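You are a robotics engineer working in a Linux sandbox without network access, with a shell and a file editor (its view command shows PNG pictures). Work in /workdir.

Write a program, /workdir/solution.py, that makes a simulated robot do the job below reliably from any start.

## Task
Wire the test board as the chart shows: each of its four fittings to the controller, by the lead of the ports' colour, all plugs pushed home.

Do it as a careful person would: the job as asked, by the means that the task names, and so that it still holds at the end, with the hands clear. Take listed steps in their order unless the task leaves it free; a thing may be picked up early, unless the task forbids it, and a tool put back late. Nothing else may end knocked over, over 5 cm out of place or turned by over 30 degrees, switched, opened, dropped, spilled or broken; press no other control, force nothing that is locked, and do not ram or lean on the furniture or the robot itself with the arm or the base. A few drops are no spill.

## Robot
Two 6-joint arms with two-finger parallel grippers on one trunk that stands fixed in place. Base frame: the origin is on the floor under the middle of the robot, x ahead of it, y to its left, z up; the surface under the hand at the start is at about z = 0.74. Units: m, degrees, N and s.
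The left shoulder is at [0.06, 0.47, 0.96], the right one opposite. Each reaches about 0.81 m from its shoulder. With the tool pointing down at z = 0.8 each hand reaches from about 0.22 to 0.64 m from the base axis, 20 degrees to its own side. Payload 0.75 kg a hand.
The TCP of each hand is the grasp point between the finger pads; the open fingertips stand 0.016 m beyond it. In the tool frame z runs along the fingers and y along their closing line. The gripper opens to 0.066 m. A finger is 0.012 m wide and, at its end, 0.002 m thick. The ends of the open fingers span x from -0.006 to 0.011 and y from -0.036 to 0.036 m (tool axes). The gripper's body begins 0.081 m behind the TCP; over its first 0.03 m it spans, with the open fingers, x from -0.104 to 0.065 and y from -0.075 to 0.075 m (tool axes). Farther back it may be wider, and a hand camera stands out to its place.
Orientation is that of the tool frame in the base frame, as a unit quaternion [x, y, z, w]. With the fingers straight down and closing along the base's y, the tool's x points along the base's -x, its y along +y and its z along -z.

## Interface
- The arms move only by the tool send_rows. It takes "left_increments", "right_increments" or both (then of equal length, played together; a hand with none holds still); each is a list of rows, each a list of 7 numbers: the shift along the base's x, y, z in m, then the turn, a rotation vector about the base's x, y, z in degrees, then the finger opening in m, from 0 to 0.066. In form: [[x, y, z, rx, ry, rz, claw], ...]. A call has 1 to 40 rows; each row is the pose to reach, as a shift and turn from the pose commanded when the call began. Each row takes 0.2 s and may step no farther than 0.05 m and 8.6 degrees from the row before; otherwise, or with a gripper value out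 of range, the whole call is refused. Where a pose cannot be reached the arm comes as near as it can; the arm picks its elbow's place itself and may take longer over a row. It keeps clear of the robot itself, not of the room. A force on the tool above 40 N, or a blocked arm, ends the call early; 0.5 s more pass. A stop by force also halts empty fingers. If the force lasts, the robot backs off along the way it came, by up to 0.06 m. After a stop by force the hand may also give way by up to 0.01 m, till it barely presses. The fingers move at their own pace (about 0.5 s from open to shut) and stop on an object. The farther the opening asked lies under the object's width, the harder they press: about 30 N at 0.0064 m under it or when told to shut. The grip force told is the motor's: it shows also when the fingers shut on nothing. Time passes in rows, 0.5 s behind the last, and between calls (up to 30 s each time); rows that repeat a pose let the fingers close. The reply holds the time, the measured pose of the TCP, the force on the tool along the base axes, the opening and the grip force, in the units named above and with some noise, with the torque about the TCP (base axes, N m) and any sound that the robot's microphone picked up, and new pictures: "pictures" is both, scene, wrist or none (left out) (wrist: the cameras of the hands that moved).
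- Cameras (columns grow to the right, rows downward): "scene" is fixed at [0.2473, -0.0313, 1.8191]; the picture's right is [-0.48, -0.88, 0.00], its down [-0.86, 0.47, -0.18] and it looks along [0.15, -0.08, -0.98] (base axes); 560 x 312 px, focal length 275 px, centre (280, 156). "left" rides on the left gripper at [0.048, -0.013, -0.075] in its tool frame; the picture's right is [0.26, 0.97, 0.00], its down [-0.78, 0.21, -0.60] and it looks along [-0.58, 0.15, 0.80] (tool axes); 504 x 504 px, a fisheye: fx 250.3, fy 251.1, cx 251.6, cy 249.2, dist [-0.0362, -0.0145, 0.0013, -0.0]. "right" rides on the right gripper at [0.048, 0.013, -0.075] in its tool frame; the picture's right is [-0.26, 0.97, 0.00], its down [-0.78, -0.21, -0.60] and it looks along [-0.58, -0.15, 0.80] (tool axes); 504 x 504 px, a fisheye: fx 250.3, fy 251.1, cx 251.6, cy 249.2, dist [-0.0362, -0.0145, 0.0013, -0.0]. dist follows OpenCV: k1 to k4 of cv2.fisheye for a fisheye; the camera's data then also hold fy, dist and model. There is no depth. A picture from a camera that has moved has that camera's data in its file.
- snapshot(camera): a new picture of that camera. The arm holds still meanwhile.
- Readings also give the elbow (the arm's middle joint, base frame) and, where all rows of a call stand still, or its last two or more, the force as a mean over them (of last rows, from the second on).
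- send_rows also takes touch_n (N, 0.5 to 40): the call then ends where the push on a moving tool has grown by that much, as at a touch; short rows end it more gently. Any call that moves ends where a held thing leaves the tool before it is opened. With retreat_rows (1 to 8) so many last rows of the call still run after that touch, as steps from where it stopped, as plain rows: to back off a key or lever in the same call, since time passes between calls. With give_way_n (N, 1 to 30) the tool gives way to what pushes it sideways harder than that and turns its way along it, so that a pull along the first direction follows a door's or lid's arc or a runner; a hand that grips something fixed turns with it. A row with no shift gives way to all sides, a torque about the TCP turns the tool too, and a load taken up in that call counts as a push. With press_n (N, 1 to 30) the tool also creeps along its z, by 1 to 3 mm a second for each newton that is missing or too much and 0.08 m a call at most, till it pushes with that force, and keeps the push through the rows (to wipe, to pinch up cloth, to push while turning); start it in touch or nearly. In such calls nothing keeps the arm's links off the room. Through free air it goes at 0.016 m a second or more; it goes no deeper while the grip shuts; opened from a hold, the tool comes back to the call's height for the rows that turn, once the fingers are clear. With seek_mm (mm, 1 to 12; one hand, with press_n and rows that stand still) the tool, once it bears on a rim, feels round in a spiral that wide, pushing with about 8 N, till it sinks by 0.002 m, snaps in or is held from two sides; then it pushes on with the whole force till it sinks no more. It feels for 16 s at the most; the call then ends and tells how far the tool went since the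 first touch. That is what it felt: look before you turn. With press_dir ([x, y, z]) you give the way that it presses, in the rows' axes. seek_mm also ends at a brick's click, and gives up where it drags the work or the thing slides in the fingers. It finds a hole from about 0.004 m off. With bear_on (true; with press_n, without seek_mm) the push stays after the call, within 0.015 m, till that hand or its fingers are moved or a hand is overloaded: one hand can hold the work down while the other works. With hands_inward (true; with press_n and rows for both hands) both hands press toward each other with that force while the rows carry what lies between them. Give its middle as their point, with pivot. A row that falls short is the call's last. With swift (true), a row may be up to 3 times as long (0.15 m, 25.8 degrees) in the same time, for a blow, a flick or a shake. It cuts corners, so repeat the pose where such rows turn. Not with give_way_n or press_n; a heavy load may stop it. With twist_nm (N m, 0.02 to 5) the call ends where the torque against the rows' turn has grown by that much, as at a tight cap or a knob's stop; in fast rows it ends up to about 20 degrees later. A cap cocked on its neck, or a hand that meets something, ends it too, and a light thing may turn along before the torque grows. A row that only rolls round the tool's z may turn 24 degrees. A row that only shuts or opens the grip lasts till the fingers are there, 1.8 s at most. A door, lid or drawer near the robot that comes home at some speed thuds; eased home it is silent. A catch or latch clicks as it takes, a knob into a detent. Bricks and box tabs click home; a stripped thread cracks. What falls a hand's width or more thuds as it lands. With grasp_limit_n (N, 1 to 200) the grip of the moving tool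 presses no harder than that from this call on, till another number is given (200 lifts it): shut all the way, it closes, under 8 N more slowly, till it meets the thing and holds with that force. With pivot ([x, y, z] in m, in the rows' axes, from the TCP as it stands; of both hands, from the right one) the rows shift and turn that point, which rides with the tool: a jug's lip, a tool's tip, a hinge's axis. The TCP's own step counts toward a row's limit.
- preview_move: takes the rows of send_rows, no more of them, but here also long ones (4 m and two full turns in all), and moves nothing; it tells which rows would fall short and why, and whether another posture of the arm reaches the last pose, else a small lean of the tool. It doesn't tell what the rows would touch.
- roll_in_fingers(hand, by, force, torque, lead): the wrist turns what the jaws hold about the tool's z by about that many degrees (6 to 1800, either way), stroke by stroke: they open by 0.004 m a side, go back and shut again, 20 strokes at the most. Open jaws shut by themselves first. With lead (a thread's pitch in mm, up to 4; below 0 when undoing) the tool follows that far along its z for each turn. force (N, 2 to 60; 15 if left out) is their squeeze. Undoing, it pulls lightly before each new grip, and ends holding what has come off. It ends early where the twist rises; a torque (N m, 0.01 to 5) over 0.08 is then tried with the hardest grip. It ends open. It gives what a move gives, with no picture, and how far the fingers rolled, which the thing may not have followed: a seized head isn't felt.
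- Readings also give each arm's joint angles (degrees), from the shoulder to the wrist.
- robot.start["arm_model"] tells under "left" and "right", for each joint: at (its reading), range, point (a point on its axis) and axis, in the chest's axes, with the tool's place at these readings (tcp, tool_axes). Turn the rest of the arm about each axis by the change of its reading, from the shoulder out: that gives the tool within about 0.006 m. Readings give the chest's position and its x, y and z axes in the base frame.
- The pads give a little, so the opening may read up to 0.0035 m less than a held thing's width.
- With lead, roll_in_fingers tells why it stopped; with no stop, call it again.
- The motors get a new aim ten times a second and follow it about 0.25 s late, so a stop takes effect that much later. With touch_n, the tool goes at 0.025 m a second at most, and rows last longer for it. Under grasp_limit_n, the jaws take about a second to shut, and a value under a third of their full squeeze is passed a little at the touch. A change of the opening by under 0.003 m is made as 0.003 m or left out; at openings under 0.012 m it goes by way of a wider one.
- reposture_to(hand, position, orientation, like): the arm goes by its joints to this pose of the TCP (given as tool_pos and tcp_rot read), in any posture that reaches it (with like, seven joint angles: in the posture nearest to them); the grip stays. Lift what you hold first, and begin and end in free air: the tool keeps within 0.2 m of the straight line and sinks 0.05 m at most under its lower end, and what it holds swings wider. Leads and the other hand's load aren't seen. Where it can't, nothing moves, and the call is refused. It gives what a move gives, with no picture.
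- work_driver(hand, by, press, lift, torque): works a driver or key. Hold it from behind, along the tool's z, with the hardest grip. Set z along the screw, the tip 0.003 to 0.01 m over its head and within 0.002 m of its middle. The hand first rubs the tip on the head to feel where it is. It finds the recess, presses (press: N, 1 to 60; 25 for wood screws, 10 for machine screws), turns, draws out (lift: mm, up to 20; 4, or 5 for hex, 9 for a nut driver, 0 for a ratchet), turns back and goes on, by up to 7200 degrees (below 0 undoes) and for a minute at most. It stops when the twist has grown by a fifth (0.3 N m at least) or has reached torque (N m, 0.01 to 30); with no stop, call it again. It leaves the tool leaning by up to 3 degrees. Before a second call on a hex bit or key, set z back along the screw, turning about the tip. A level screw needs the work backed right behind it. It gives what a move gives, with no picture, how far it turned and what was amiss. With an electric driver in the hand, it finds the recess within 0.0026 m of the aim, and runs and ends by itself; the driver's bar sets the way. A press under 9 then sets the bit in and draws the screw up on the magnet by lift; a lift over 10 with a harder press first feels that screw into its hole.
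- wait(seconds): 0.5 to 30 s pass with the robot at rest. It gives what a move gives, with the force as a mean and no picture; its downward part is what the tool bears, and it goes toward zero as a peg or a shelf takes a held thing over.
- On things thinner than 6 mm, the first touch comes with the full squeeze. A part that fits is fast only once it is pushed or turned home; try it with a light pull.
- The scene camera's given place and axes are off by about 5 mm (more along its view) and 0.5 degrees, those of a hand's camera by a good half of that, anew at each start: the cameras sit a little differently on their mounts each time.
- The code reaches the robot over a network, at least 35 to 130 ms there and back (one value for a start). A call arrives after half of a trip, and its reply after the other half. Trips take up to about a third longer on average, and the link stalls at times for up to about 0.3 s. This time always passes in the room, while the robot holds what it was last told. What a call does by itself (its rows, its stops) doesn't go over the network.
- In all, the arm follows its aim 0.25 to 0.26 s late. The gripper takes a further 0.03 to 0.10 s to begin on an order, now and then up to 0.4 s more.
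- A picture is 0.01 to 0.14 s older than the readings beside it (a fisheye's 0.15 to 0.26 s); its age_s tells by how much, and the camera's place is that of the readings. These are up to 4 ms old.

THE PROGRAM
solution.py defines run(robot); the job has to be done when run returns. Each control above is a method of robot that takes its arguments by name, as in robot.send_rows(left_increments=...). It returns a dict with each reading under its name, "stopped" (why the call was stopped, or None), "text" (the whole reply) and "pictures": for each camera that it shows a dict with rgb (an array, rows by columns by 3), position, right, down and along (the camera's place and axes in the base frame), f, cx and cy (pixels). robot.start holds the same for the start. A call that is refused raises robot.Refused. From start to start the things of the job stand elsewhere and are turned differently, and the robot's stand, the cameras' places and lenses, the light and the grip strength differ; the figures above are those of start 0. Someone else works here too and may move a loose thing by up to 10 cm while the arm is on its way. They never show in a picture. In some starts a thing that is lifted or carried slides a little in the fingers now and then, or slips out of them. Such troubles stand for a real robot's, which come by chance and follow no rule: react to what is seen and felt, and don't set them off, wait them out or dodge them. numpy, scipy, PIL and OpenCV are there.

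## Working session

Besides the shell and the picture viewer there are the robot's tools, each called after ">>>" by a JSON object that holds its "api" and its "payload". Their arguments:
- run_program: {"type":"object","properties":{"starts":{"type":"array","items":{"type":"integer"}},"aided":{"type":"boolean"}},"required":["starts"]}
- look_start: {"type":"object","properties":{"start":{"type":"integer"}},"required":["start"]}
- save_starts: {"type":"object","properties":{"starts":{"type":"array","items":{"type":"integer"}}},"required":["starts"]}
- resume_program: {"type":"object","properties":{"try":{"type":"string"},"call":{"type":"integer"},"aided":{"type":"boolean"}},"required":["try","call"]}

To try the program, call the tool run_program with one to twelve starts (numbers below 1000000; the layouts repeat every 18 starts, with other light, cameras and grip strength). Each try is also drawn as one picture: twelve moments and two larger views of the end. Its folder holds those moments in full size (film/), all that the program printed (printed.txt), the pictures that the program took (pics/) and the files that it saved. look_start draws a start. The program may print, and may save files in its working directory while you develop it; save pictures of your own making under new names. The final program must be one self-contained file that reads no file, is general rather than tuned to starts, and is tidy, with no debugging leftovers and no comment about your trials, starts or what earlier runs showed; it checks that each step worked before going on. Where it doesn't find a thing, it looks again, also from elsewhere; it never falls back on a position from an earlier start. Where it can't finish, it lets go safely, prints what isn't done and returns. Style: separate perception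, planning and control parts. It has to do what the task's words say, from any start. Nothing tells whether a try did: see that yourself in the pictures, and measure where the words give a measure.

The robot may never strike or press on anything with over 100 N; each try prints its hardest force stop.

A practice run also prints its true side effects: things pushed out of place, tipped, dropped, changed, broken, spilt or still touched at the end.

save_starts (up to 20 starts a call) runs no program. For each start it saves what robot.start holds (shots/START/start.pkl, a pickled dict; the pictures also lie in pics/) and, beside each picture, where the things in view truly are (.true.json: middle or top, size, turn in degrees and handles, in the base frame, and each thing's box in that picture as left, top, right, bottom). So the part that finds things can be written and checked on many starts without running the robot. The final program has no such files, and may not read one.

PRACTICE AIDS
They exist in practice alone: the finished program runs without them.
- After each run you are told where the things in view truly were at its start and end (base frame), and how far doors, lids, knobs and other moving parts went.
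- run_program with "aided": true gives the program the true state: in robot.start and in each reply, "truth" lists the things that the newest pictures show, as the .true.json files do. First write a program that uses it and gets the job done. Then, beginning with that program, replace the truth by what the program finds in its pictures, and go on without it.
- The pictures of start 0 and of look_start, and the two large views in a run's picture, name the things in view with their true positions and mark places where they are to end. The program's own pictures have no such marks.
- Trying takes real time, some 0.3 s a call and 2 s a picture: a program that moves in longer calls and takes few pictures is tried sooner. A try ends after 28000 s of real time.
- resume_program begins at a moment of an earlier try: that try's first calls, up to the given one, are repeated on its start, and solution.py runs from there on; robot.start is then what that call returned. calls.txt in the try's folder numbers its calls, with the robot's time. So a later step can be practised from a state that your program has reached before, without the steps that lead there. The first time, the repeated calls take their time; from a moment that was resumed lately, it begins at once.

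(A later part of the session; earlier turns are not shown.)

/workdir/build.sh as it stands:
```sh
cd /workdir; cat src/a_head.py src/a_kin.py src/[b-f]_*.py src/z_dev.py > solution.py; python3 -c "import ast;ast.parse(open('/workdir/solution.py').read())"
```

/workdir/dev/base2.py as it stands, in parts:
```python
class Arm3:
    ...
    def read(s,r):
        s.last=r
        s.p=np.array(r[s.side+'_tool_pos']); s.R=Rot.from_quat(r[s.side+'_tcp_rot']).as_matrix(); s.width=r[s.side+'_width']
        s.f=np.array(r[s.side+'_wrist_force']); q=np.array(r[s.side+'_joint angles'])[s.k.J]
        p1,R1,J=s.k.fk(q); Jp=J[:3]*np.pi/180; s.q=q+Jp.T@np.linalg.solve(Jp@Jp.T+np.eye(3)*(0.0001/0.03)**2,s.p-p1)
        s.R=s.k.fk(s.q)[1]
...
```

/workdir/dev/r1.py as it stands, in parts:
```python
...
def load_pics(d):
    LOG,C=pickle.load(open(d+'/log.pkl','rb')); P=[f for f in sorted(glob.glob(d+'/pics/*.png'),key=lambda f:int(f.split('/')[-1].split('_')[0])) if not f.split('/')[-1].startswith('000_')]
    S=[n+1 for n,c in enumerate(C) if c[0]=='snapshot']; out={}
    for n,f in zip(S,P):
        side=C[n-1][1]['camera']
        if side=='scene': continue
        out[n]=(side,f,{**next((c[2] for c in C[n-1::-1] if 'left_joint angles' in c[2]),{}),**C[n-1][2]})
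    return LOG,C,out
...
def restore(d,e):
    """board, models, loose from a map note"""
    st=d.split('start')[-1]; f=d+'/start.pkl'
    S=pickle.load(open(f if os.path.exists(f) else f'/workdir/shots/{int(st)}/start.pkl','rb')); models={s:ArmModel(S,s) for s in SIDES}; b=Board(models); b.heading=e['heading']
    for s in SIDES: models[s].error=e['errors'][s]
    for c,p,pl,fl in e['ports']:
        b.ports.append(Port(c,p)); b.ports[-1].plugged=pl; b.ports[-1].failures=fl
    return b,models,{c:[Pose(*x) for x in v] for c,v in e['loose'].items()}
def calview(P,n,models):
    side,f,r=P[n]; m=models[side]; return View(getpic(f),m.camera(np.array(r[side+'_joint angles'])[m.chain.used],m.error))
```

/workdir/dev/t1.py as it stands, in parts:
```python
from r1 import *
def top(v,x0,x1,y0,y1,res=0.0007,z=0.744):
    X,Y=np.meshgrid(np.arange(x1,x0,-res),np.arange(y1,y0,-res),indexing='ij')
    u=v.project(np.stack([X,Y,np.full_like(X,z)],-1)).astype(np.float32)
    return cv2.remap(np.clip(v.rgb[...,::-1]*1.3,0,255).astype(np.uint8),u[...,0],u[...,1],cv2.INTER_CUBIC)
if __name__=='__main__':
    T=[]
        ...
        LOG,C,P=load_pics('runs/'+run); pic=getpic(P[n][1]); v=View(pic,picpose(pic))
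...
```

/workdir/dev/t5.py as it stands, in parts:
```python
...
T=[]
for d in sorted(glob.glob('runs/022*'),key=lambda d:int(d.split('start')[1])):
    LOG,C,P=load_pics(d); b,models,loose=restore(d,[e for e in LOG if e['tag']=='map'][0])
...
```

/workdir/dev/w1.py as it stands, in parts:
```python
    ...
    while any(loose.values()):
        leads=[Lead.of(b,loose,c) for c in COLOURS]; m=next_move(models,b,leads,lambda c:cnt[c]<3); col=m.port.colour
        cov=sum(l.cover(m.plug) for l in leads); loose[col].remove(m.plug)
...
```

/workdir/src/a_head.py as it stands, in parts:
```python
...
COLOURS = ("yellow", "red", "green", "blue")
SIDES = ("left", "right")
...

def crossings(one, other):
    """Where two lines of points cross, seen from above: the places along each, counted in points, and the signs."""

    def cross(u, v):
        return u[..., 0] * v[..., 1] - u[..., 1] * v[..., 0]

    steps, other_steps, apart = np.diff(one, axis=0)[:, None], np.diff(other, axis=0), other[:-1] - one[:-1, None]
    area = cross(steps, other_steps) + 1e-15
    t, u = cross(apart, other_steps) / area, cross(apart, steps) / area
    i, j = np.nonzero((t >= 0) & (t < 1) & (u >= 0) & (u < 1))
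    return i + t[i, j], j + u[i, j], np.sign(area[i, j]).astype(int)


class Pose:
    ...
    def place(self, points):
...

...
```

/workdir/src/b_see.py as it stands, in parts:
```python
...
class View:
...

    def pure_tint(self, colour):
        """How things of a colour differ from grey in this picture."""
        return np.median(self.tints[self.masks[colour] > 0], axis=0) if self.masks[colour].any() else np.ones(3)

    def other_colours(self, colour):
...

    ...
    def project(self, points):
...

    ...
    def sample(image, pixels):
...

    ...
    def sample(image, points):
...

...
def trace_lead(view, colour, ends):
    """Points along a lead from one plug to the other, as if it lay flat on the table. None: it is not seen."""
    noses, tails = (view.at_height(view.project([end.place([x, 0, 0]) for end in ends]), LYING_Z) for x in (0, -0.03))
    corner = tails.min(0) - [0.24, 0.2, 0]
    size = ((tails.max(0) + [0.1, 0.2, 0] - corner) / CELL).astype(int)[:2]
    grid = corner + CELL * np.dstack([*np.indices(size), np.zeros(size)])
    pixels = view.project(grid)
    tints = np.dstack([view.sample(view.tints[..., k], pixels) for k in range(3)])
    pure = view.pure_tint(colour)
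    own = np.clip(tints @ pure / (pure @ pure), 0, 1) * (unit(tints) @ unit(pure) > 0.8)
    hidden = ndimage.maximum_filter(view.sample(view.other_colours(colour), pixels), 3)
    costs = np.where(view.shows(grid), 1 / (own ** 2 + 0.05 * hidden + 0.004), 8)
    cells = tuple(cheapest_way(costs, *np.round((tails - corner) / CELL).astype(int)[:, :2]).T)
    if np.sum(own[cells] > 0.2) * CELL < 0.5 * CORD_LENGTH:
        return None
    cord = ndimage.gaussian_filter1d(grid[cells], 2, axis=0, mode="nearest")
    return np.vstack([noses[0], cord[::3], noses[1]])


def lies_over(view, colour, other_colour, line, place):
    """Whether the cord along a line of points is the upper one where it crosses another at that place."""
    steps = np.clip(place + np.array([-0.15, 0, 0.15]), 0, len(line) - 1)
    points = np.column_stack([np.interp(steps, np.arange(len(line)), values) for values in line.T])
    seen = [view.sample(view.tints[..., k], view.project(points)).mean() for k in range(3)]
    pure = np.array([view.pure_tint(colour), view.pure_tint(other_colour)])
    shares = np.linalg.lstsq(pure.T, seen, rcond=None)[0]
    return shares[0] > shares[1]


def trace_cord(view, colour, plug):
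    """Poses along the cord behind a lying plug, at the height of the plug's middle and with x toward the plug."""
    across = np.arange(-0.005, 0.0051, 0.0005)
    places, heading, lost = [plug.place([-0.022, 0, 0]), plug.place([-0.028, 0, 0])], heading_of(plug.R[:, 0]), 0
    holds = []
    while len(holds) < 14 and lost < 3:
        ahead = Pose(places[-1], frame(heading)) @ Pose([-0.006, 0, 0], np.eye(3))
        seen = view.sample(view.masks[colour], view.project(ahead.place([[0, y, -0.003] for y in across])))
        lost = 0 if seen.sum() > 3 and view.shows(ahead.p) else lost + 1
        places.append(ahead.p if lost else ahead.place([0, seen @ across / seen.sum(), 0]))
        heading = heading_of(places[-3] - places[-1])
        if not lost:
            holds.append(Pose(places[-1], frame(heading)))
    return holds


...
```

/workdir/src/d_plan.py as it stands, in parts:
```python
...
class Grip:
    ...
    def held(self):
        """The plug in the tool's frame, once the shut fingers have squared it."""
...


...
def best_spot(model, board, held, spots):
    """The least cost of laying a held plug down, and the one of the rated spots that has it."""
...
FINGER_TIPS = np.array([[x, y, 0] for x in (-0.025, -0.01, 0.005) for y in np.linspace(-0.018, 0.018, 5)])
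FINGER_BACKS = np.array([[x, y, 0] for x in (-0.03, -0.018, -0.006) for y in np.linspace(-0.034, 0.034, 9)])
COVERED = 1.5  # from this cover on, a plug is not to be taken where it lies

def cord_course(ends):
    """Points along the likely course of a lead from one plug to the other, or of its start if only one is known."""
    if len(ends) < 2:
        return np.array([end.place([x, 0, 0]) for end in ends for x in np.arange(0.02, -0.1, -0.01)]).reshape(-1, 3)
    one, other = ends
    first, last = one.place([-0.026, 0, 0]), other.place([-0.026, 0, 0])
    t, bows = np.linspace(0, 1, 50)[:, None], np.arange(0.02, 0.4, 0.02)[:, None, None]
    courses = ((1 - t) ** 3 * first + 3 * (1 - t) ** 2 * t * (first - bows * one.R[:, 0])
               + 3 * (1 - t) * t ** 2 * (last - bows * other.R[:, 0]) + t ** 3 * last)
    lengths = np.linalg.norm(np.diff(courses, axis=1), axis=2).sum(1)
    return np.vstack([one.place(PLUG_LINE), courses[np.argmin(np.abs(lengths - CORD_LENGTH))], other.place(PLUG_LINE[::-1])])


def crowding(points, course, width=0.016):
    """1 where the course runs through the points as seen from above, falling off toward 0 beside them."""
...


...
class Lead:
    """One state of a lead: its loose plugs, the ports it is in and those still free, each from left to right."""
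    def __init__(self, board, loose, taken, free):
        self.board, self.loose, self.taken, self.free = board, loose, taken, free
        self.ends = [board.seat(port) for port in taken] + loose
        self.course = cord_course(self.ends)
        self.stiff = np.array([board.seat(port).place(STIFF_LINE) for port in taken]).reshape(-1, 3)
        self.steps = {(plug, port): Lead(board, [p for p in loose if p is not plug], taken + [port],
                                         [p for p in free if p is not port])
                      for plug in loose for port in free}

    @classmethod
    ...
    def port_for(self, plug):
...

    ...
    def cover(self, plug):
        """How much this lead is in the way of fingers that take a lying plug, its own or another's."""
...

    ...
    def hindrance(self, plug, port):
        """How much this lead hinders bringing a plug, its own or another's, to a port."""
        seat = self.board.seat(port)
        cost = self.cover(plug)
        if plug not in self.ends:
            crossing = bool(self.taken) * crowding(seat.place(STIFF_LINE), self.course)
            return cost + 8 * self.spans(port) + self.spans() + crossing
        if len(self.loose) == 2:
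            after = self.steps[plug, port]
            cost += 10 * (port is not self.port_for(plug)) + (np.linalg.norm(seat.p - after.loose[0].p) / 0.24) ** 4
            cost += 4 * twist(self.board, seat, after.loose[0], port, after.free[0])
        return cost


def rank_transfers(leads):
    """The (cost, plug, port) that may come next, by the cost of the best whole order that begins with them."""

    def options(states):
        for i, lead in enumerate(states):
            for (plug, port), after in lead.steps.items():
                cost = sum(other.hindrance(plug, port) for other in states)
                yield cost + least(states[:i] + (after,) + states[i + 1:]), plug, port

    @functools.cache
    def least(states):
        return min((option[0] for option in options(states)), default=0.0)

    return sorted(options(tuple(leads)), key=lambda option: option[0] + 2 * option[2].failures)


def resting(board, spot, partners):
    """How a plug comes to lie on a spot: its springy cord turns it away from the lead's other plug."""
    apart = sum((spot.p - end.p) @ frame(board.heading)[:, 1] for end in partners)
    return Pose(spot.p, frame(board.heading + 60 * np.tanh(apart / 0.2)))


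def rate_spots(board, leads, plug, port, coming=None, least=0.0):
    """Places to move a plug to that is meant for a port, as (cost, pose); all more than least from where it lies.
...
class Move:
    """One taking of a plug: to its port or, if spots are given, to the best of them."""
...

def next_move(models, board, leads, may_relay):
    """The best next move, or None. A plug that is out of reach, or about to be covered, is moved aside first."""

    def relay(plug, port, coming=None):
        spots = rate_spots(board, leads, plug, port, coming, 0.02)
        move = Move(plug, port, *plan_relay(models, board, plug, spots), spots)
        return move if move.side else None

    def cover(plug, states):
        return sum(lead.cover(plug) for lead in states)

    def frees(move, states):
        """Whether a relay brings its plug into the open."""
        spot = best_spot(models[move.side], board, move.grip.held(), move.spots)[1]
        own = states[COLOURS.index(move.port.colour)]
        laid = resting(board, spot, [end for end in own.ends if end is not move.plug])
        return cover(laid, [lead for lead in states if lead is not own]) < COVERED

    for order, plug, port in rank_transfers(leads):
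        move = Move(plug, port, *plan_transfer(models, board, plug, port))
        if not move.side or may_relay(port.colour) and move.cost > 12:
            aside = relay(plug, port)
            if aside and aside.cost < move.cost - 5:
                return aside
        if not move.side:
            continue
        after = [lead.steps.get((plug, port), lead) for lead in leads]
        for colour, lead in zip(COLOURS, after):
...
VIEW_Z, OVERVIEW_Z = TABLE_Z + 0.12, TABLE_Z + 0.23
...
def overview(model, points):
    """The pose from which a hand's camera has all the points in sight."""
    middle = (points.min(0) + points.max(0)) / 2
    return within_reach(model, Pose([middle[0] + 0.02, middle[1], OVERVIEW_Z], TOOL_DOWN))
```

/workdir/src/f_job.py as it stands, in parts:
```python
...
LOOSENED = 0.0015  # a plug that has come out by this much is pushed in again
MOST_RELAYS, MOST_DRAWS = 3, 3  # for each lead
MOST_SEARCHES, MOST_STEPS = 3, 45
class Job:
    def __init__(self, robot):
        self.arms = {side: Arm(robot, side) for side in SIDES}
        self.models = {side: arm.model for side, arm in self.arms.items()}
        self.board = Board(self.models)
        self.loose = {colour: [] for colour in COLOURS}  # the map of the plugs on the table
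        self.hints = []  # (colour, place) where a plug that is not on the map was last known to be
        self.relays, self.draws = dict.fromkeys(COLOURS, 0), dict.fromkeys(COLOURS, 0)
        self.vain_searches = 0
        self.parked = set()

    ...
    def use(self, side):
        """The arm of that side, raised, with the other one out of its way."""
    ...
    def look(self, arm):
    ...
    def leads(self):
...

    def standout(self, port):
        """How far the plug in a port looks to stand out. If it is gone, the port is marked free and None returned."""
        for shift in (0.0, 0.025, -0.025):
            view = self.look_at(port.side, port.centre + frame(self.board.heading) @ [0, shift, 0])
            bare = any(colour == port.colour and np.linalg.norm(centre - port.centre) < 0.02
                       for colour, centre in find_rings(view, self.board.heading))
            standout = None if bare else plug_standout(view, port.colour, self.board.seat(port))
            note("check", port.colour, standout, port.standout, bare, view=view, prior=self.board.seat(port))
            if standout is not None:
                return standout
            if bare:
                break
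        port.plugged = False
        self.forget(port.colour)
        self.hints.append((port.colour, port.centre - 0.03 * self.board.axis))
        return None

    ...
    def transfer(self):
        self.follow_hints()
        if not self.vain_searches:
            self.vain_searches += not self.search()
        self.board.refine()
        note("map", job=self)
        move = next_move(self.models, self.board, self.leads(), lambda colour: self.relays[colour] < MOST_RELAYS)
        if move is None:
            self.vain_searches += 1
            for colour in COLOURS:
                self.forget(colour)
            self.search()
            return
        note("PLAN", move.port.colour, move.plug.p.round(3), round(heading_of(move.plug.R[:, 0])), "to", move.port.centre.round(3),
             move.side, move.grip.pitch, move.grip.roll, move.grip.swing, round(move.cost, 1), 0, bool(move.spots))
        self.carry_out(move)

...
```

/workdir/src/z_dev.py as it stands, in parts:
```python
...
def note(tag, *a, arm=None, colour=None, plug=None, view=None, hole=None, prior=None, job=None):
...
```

View /workdir/tmp/a.png

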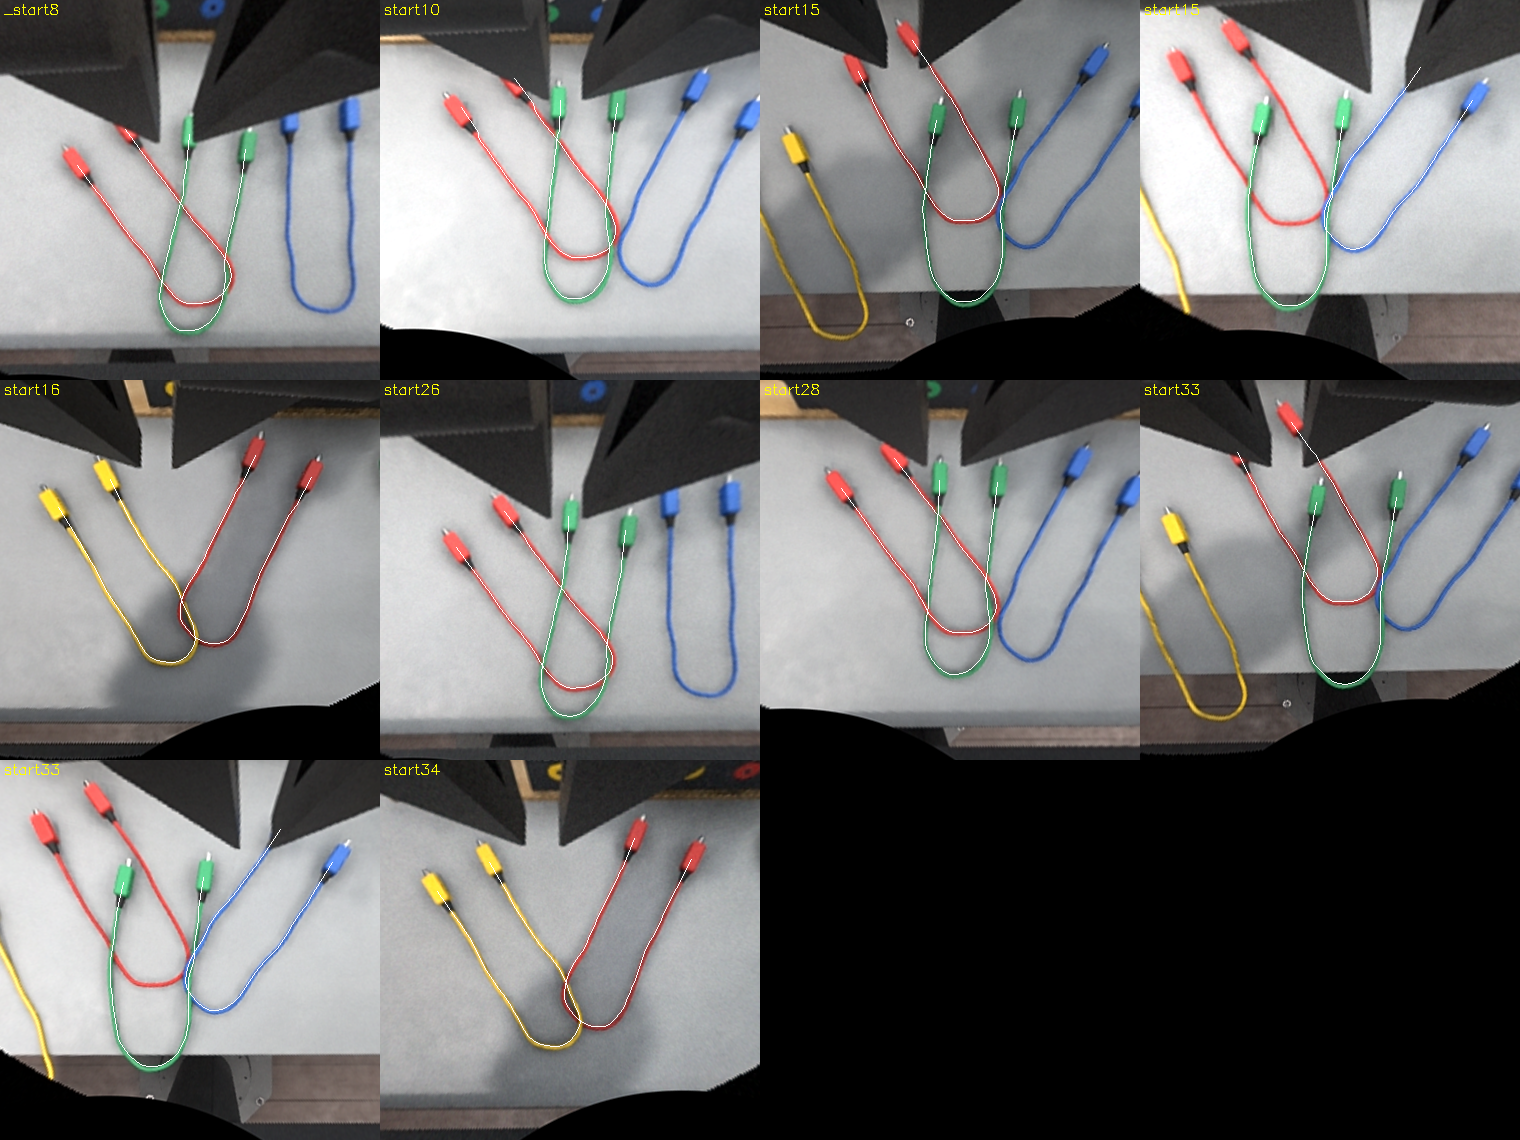

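```bash
cd /workdir; python3 - <<'E'
s=open('src/d_plan.py').read()
s=s.replace('''        self.steps = {(plug, port): Lead(board, [p for p in loose if p is not plug], taken + [port],
                                         [p for p in free if p is not port])
                      for plug in loose for port in free}
''','''        self.steps = {(plug, port): Lead(board, [p for p in loose if p is not plug], taken + [port],
                                         [p for p in free if p is not port])
                      for plug in loose for port in [self.port_for(plug)]}
''')
s=s.replace('''            cost += 10 * (port is not self.port_for(plug)) + (np.linalg.norm(seat.p - after.loose[0].p) / 0.24) ** 4
''','''            cost += (np.linalg.norm(seat.p - after.loose[0].p) / 0.24) ** 4
''')
s=s.replace('''def rank_transfers(leads):
''','''class Tangle:
    """Two leads whose cords cross, with the signed count of the crossings at which each of them lies on top.

    A carried plug passes over everything, so it changes the count of its own lead alone. Once all four plugs
    are in, either count tells how often the leads are wound round each other.
    """

    def __init__(self, cords, counts, strands):
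        self.cords, self.counts = cords, counts
        self.strands = strands  # for each loose plug: its lead, the points of the cord that move with it, its seat

    @classmethod
    def of(cls, leads, cords, first_on_top):
        """From both cords as traced, and for each of their crossings whether the first cord is the upper one."""
        *places, signs = crossings(*cords)
        on_top = np.array([first_on_top, np.logical_not(first_on_top)], bool)
        strands = {}
        for k, (lead, cord) in enumerate(zip(leads, cords)):
            pinned = np.round(np.r_[places[k][~on_top[k]], len(cord) / 2]).astype(int)
            free = [np.arange(pinned.min() + 1, -1, -1), np.arange(pinned.max() - 2, len(cord))]
            strands |= {plug: (k, free[lead.ends.index(plug)], lead.board.seat(port)) for plug, port in lead.steps}
        return cls(cords, [signs[on_top[0]].sum(), -signs[on_top[1]].sum()], strands)

    def moved(self, plug, spot=None):
        """The tangle once a plug has been carried to a spot or, without one, to its port."""
        if plug not in self.strands:
            return self
        cords, counts, strands = list(self.cords), list(self.counts), dict(self.strands)
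        k, points, seat = strands[plug] if spot else strands.pop(plug)
        pose, cords[k] = spot or seat, cords[k].copy()
        cords[k][points] = [*np.linspace(cords[k][points[0]], pose.place([-0.03, 0, 0]), len(points) - 1), pose.p]
        counts[k] = counts[1 - k] + crossings(cords[k], cords[1 - k])[2].sum()
        return Tangle(cords, counts, strands)

    @functools.cached_property
    def cost(self):
        """The cost of the turns that the leads end with if their plugs go straight to the ports, in the best order."""
        least = np.inf if self.strands else WINDING_COST * self.counts[0] ** 2
        for plug in self.strands:
            least = least and min(least, self.moved(plug).cost)
        return least

    def eased_by(self, plug, spot):
        """Whether moving a plug to a spot undoes a crossing."""
        return np.abs(self.moved(plug, spot).counts).sum() < np.abs(self.counts).sum()


def rank_transfers(leads, tangles):
''')
s=s.replace('''    return sorted(options(tuple(leads)), key=lambda option: option[0] + 2 * option[2].failures)
''','''    def rank(option):
        cost, plug, port = option
        return cost + 2 * port.failures + sum(tangle.moved(plug).cost for tangle in tangles)

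    return [option[1:] for option in sorted(options(tuple(leads)), key=rank)]
''')
s=s.replace('''    """The (cost, plug, port) that may come next''','''    """The (plug, port) that may come next''')
s=s.replace("COVERED = 1.5  #","WINDING_COST = 4.0  # of two leads that end hooked into each other\nCOVERED = 1.5  #")
s=s.replace('''def next_move(models, board, leads, may_relay):
    """The best next move, or None. A plug that is out of reach, or about to be covered, is moved aside first."""

    def relay(plug, port, coming=None):
        spots = rate_spots(board, leads, plug, port, coming, 0.02)
''','''def next_move(models, board, leads, tangles, may_relay):
    """The best next move, or None.

    Before any plug goes in, one is moved aside if it is out of reach or about to be covered, or to unwind two leads.
    """

    def relay(plug, port, coming=None, knot=None):
        spots = []
        for cost, spot in rate_spots(board, leads, plug, port, coming, 0.02):
            if len(spots) < 40 and (knot is None or knot.eased_by(plug, spot)):
                for tangle in tangles:
                    if plug in tangle.strands:
                        other_cord = tangle.cords[1 - tangle.strands[plug][0]]
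                        cost += 4 * crowding(spot.place(FINGER_TIPS), other_cord)
                        cost += max(tangle.moved(plug, spot).cost - tangle.cost, 0)
                spots.append((cost, spot))
        spots.sort(key=lambda rated: rated[0])
''')
s=s.replace('''    for order, plug, port in rank_transfers(leads):
''','''    for knot in tangles:
        if knot.cost:
            moves = [relay(plug, port, knot=knot) for lead in leads for plug, port in lead.steps
                     if plug in knot.strands and may_relay(port.colour)]
            move = min(filter(None, moves), key=lambda move: move.cost, default=None)
            if move and move.cost < 16:
                return move
    for plug, port in rank_transfers(leads, tangles):
''')
s=s.replace("middle[0] + 0.02, middle[1], OVERVIEW_Z","middle[0] + 0.045, middle[1], OVERVIEW_Z")
open('src/d_plan.py','w').write(s)

s=open('src/b_see.py').read()
a=s.index("def lies_over("); b=s.index("def trace_cord(")
s=s[:a]+'''def first_on_top(view, colours, cords):
    """For each crossing of two traced cords, whether the first one lies over the second."""
    steps = crossings(*cords)[0][:, None] + [-0.15, 0, 0.15]
    points = np.dstack([np.interp(steps, np.arange(len(values)), values) for values in cords[0].T])
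    seen = view.tint(points).mean(1)
    shares = seen @ np.linalg.pinv([view.pure_tint(colour) for colour in colours])
    return shares[:, 0] > shares[:, 1]


'''+s[b:]
s=s.replace('''    pixels = view.project(grid)
    tints = np.dstack([view.sample(view.tints[..., k], pixels) for k in range(3)])
    pure = view.pure_tint(colour)
''','''    tints, pure = view.tint(grid), view.pure_tint(colour)
''').replace("view.sample(view.other_colours(colour), pixels), 3)","view.sample(view.other_colours(colour), view.project(grid)), 3)")
s=s.replace('''    def pure_tint(self, colour):''','''    def tint(self, points):
        """How the colour seen at the points differs from grey."""
        pixels = self.project(points)
        return np.stack([self.sample(self.tints[..., k], pixels) for k in range(3)], -1)

    def pure_tint(self, colour):''').replace('"""How things of a colour differ from grey in this picture."""','"""The usual tint of things of a colour in this picture."""')
open('src/b_see.py','w').write(s)
E
cat > dev/t6.py <<'E'
from t1 import *
def show(b,p): return '%d,%d'%(p.p[0]*1000,p.p[1]*1000)
for d in sorted(glob.glob('runs/022*'),key=lambda d:int(d.split('start')[1]))[:4]:
    LOG,C,P=load_pics(d); b,models,loose=restore(d,[e for e in LOG if e['tag']=='map'][0]); leads=[Lead.of(b,loose,c) for c in COLOURS]; TG=[]
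    for e in LOG:
        if e['tag']!='OVER': continue
        v=calview(P,e['n'],models); cs=e['a']; L=[leads[COLOURS.index(c)] for c in cs]; R=[trace_lead(v,c,l.ends) for c,l in zip(cs,L)]; top_=first_on_top(v,cs,R)
        if len(top_): TG.append(Tangle.of(L,R,top_))
    print(d,'ports y',b.ports[3].centre[:2]); cnt=dict.fromkeys(COLOURS,0)
    while any(loose.values()):
        t0=time.time(); leads=[Lead.of(b,loose,c) for c in COLOURS]; m=next_move(models,b,leads,TG,lambda c:cnt[c]<4); col=m.port.colour; loose[col].remove(m.plug)
        s='  %s %s %s'%([(list(map(int,t.counts)),float(t.cost)) for t in TG],col,show(b,m.plug))
        if m.spots:
            c,sp=best_spot(models[m.side],b,m.grip.held(),m.spots); loose[col].append(sp); cnt[col]+=1; s+=' ~> %s c%.1f'%(show(b,sp),m.cost)
            TG=[t.moved(m.plug,sp) for t in TG]
            for t in TG:
                if m.plug in t.strands: t.strands[sp]=t.strands.pop(m.plug); t.__dict__.pop('cost',None)
        else: m.port.plugged=True; s+=' -> %d cover %.1f'%(b.ports.index(m.port),sum(l.cover(m.plug) for l in leads)); TG=[t.moved(m.plug) for t in TG]
        print(s,'%.1fs'%(time.time()-t0))
E
python3 dev/t6.py
```

```text
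runs/022_start8 ports y [0.4928 0.0401]
  [([-1, -1], 4.0)] green 395,-44 ~> 353,-10 c9.8 3.1s
  [([-1, 0], 4.0)] red 400,19 ~> 427,39 c4.1 3.5s
  [([0, 0], 0.0)] yellow 447,286 -> 2 cover 0.0 0.3s
  [([0, 0], 0.0)] red 364,67 ~> 407,151 c1.1 1.0s
  [([0, 0], 0.0)] yellow 410,334 -> 1 cover 0.0 0.2s
  [([0, 0], 0.0)] green 380,-100 ~> 384,-273 c2.9 2.4s
  [([0, 0], 0.0)] blue 410,-142 -> 5 cover 0.0 0.5s
  [([0, 0], 0.0)] blue 413,-201 -> 6 cover 0.0 0.2s
  [([0, 0], 0.0)] green 353,-10 -> 4 cover 0.0 0.7s
  [([0, 0], 0.0)] red 427,39 -> 3 cover 0.7 0.5s
  [([0, 0], 0.0)] green 384,-273 -> 7 cover 0.0 0.5s
  [([0, 0], 0.0)] red 407,151 -> 0 cover 0.1 0.4s
runs/022_start10 ports y [0.4958 0.0291]
  [([-2, -2], 16.0)] green 429,-34 ~> 385,-19 c5.5 4.1s
  [([-2, -1], 16.0)] red 451,10 ~> 355,30 c3.2 4.3s
  [([-1, -1], 4.0)] green 385,-19 ~> 355,-31 c5.4 3.4s
  [([-1, 0], 4.0)] red 355,30 ~> 354,-132 c5.8 4.0s
  [([0, 0], 0.0)] red 422,63 ~> 411,143 c3.2 1.1s
  [([0, 0], 0.0)] yellow 399,219 -> 2 cover 0.0 0.4s
  [([0, 0], 0.0)] yellow 403,279 -> 1 cover 0.0 0.5s
  [([0, 0], 0.0)] green 426,-92 -> 7 cover 0.0 0.9s
  [([0, 1], 0.0)] red 354,-132 -> 3 cover 0.5 1.3s
  [([0, 1], 0.0)] blue 443,-170 -> 5 cover 0.0 0.3s
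  [([0, 1], 0.0)] blue 415,-222 -> 6 cover 0.0 0.2s
  [([0, 1], 0.0)] red 411,143 -> 0 cover 0.1 0.5s
  [([0, 1], 0.0)] green 355,-31 -> 4 cover 0.2 0.7s
runs/022_start15 ports y [0.5479 0.0885]
  [([0, 1], 0.0), ([-1, -1], 0.0)] red 458,141 ~> 482,203 c6.1 1.3s
  [([0, 1], 0.0), ([-1, -1], 0.0)] yellow 379,200 -> 2 cover 0.5 0.3s
  [([0, 1], 0.0), ([-1, -1], 0.0)] yellow 356,255 -> 1 cover 0.0 0.2s
  [([0, 1], 0.0), ([-1, -1], 0.0)] red 489,87 -> 3 cover 0.0 0.8s
  [([0, 1], 0.0), ([-1, -1], 0.0)] green 413,-17 ~> 410,-212 c8.1 3.1s
  [([0, 1], 0.0), ([-1, -1], 4.0)] blue 429,-146 ~> 410,-302 c4.0 5.9s
  [([0, 1], 0.0), ([-1, 0], 4.0)] green 410,-212 ~> 463,-24 c5.0 4.4s
  [([0, 1], 0.0), ([0, 0], 0.0)] blue 462,-94 ~> 439,-75 c1.3 1.6s
  [([0, 1], 0.0), ([0, 0], 0.0)] blue 410,-302 -> 6 cover 0.0 0.5s
  [([0, 1], 0.0), ([0, 0], 0.0)] green 463,-24 -> 7 cover 0.1 0.6s
  [([0, 1], 0.0), ([0, 0], 0.0)] blue 439,-75 -> 5 cover 0.1 1.6s
  [([0, 1], 0.0), ([0, 0], 0.0)] red 482,203 -> 0 cover 0.2 0.3s
  [([0, 1], 0.0), ([0, 0], 0.0)] green 409,63 -> 4 cover 0.0 1.0s
runs/022_start16 ports y [0.4963 0.131 ]
  [([-1, -1], 0.0)] green 450,26 ~> 410,-31 c2.0 1.8s
  [([-1, -1], 0.0)] green 437,85 -> 4 cover 0.0 0.3s
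  [([-1, -1], 0.0)] red 432,167 -> 3 cover 0.0 0.2s
  [([-1, -1], 0.0)] blue 442,-141 -> 5 cover 0.0 0.5s
  [([-1, -1], 0.0)] blue 409,-191 -> 6 cover 0.0 0.2s
  [([-1, -1], 0.0)] green 410,-31 -> 7 cover 0.1 0.1s
  [([-1, -1], 0.0)] yellow 430,368 -> 2 cover 0.0 0.2s
  [([-2, -1], 4.0)] yellow 402,420 ~> 356,223 c14.1 1.5s
  [([-1, -1], 4.0)] red 454,223 -> 0 cover 0.8 1.9s
  [([-1, -1], 4.0)] yellow 356,223 -> 1 cover 3.5 1.0s
```

```bash
cd /workdir; python3 - <<'E'
s=open('src/d_plan.py').read()
a=s.index("    def moved(self, plug, spot=None):"); b=s.index("def resting(")
s=s[:a]+'''    def moved(self, plug, pose):
        """The tangle once one of its plugs has been carried to a pose."""
        k, points, _ = self.strands[plug]
        cords, counts = [cord.copy() for cord in self.cords], list(self.counts)
        cords[k][points] = [*np.linspace(cords[k][points[0]], pose.place([-0.03, 0, 0]), len(points) - 1), pose.p]
        counts[k] = counts[1 - k] + crossings(cords[k], cords[1 - k])[2].sum()
        return Tangle(cords, counts, dict(self.strands))

    @functools.cache
    def plugged(self, plug):
        """The tangle once a plug has gone to its port."""
        if plug not in self.strands:
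            return self
        after = self.moved(plug, self.strands[plug][2])
        del after.strands[plug]
        return after

    @functools.cached_property
    def cost(self):
        """The cost of the turns that the leads end with if their plugs go straight to the ports, in the best order."""
        least = np.inf if self.strands else WINDING_COST * self.counts[0] ** 2
        for plug in self.strands:
            least = least and min(least, self.plugged(plug).cost)
        return least

    def eased_by(self, plug, spot):
        """Whether moving a plug to a spot undoes a crossing."""
        return np.abs(self.moved(plug, spot).counts).sum() < np.abs(self.counts).sum()

    def spot_cost(self, plug, spot):
        """The cost of a spot that winds the leads further, or leaves it in doubt on which side a plug or cord lies."""
        if plug not in self.strands:
            return 0.0
        k, points, _ = self.strands[plug]
        after = self.moved(plug, spot)
        strand, other = after.cords[k][points], self.cords[1 - k]
        slack = max(length_of(self.cords[k][points]) - length_of(strand), 0)
        return (3 * max(after.cost - self.cost, 0) + (slack / 0.05) ** 2
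                + 4 * crowding(spot.place(FINGER_TIPS), other) + 6 * crowding(other[[0, 1, -2, -1]], strand, 0.02))


def rank_transfers(leads, tangles):
    """The (plug, port) that may come next, by the cost of the best whole order that begins with them."""

    def options(states, knots):
        for i, lead in enumerate(states):
            for (plug, port), after in lead.steps.items():
                cost = sum(other.hindrance(plug, port) for other in states)
                rest = least(states[:i] + (after,) + states[i + 1:], tuple(knot.plugged(plug) for knot in knots))
                yield cost + rest, plug, port

    @functools.cache
    def least(states, knots):
        return min([option[0] for option in options(states, knots)] or [sum(knot.cost for knot in knots)])

    ranked = sorted(options(tuple(leads), tangles), key=lambda option: option[0] + 2 * option[2].failures)
    return [option[1:] for option in ranked]


'''+s[b:]
a=s.index("        spots = []\n        for cost, spot in rate_spots"); b=s.index("        move = Move(plug, port, *plan_relay")
s=s[:a]+'''        spots = [(cost, spot) for cost, spot in rate_spots(board, leads, plug, port, coming, 0.02)
                 if knot is None or knot.eased_by(plug, spot)]
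        spots = [(cost + sum(tangle.spot_cost(plug, spot) for tangle in tangles), spot) for cost, spot in spots[:80]]
        spots.sort(key=lambda rated: rated[0])
'''+s[b:]
s=s.replace("    lengths = np.linalg.norm(np.diff(courses, axis=1), axis=2).sum(1)\n","    lengths = length_of(courses)\n")
open('src/d_plan.py','w').write(s)
s=open('src/a_head.py').read()
s=s.replace('''def crossings(one''','''def length_of(line):
    return np.linalg.norm(np.diff(line, axis=-2), axis=-1).sum(-1)


def crossings(one''')
open('src/a_head.py','w').write(s)

s=open('src/f_job.py').read()
s=s.replace('''        self.vain_searches = 0
''','''        self.crossed = {}  # for each pair of colours that has been looked at, whether the cords ever crossed
        self.vain_searches = 0
''')
s=s.replace('''    def standout(self, port):''','''    def study_cords(self, leads):
        """Looks down on each pair of leads that cross or may cross, and returns their tangles."""
        tangles = []
        for colours, pair in zip(itertools.combinations(COLOURS, 2), itertools.combinations(leads, 2)):
            if any(len(lead.ends) < 2 for lead in pair) or not any(lead.loose for lead in pair):
                continue
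            if not self.crossed.setdefault(colours, None) and (self.crossed[colours] is False or apart(*pair)):
                self.crossed[colours] = False
                continue
            points = np.vstack([lead.course for lead in pair])
            arm = self.use(min(SIDES, key=lambda s: 0.08 * (s in self.parked) - self.arms[s].sign * points[:, 1].mean()))
            arm.move(overview(arm.model, points))
            view = self.look(arm)
            cords = [trace_lead(view, colour, lead.ends) for colour, lead in zip(colours, pair)]
            if all(cord is not None for cord in cords):
                on_top = first_on_top(view, colours, cords)
                self.crossed[colours] = self.crossed[colours] or len(on_top) > 0
                if self.crossed[colours]:
                    tangles.append(Tangle.of(pair, cords, on_top))
                    note("KNOT", colours[0][0] + colours[1][0], len(on_top), *map(int, tangles[-1].counts), int(tangles[-1].cost))
            else:
                note("NOTRACE", colours)
        return tangles

    def standout(self, port):''')
s=s.replace("apart(*pair)):","crowding(pair[0].course, pair[1].course) < 0.05):")
s=s.replace('''        note("map", job=self)
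        move = next_move(self.models, self.board, self.leads(), lambda colour: self.relays[colour] < MOST_RELAYS)
''','''        leads = self.leads()
        tangles = self.study_cords(leads)
        note("map", job=self)
        move = next_move(self.models, self.board, leads, tangles, lambda colour: self.relays[colour] < MOST_RELAYS)
''')
s=s.replace("MOST_RELAYS, MOST_DRAWS = 3, 3","MOST_RELAYS, MOST_DRAWS = 4, 3")
open('src/f_job.py','w').write(s)
s=open('dev/t6.py').read()
s=s.replace("TG=[t.moved(m.plug,sp) for t in TG]","TG=[t.moved(m.plug,sp) if m.plug in t.strands else t for t in TG]").replace("[t.moved(m.plug) for","[t.plugged(m.plug) for")
open('dev/t6.py','w').write(s)
E
sed -i 's/next_move(models,b,leads,lambda/next_move(models,b,leads,[],lambda/' dev/w1.py; python3 dev/t6.py; sh build.sh
```

```text
runs/022_start8 ports y [0.4928 0.0401]
  [([-1, -1], 4.0)] green 395,-44 ~> 353,-10 c13.2 3.8s
  [([-1, 0], 4.0)] red 400,19 ~> 353,-173 c8.7 3.8s
  [([0, 0], 0.0)] green 353,-10 -> 4 cover 0.0 0.7s
  [([0, 0], 0.0)] yellow 447,286 -> 2 cover 0.0 0.2s
  [([0, 0], 0.0)] red 364,67 ~> 352,39 c6.3 0.8s
  [([0, 0], 0.0)] yellow 410,334 -> 1 cover 0.0 0.2s
  [([0, 0], 0.0)] red 352,39 ~> 407,151 c1.1 1.7s
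  [([0, 0], 0.0)] red 353,-173 -> 3 cover 0.4 0.7s
  [([0, 0], 0.0)] green 380,-100 ~> 384,-273 c3.4 1.9s
  [([0, 0], 0.0)] blue 410,-142 -> 5 cover 0.0 0.3s
  [([0, 0], 0.0)] blue 413,-201 -> 6 cover 0.0 0.2s
  [([0, 0], 0.0)] green 384,-273 -> 7 cover 0.0 0.3s
  [([0, 0], 0.0)] red 407,151 -> 0 cover 0.1 0.3s
runs/022_start10 ports y [0.4958 0.0291]
  [([-2, -2], 16.0)] green 429,-34 ~> 385,-19 c6.4 3.4s
  [([-2, -1], 16.0)] red 451,10 ~> 384,-132 c7.3 5.4s
  [([-1, -1], 0.0)] red 422,63 ~> 411,143 c3.6 0.9s
  [([-1, -1], 0.0)] yellow 399,219 -> 2 cover 0.0 0.4s
  [([-1, -1], 0.0)] yellow 403,279 -> 1 cover 0.0 0.5s
  [([-1, -1], 0.0)] green 426,-92 -> 7 cover 0.0 0.8s
  [([-1, 0], 0.0)] blue 443,-170 -> 5 cover 0.0 0.3s
  [([-1, 0], 0.0)] blue 415,-222 -> 6 cover 0.0 0.1s
  [([-1, 0], 0.0)] red 384,-132 ~> 409,-132 c6.7 1.6s
  [([-1, 0], 0.0)] green 385,-19 -> 4 cover 0.0 0.6s
  [([-1, 0], 0.0)] red 409,-132 -> 3 cover 0.1 0.8s
  [([0, 0], 0.0)] red 411,143 -> 0 cover 0.1 0.5s
runs/022_start15 ports y [0.5479 0.0885]
  [([0, 1], 0.0), ([-1, -1], 0.0)] red 458,141 ~> 482,203 c6.4 1.5s
  [([0, 1], 0.0), ([-1, -1], 0.0)] yellow 379,200 -> 2 cover 0.5 0.3s
  [([0, 1], 0.0), ([-1, -1], 0.0)] yellow 356,255 -> 1 cover 0.0 0.3s
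  [([0, 1], 0.0), ([-1, -1], 0.0)] red 489,87 -> 3 cover 0.0 1.0s
  [([0, 1], 0.0), ([-1, -1], 0.0)] blue 462,-94 -> 5 cover 0.0 4.2s
  [([0, 1], 0.0), ([-1, 0], 0.0)] blue 429,-146 -> 6 cover 0.0 0.8s
  [([0, 1], 0.0), ([-1, 0], 0.0)] red 482,203 -> 0 cover 0.2 0.4s
  [([0, 1], 0.0), ([-1, 0], 0.0)] green 409,63 -> 4 cover 0.0 1.1s
  [([0, 0], 0.0), ([-1, 0], 0.0)] green 413,-17 -> 7 cover 3.0 0.2s
runs/022_start16 ports y [0.4963 0.131 ]
  [([-1, -1], 0.0)] green 450,26 ~> 410,-31 c2.0 2.0s
  [([-1, -1], 0.0)] green 437,85 -> 4 cover 0.0 0.8s
  [([-1, -1], 0.0)] yellow 402,420 ~> 386,123 c9.3 6.4s
  [([-1, -1], 0.0)] red 454,223 -> 0 cover 0.0 0.7s
  [([-1, 0], 0.0)] red 432,167 ~> 411,231 c6.3 1.8s
  [([-1, 0], 0.0)] yellow 386,123 -> 2 cover 0.2 0.8s
  [([0, 0], 0.0)] yellow 430,368 -> 1 cover 0.5 0.3s
  [([1, 0], 4.0)] blue 442,-141 -> 5 cover 0.0 1.7s
  [([1, 0], 4.0)] blue 409,-191 -> 6 cover 0.0 0.8s
  [([1, 0], 4.0)] red 411,231 -> 3 cover 0.1 0.8s
  [([1, 1], 4.0)] green 410,-31 -> 7 cover 0.1 0.2s
```

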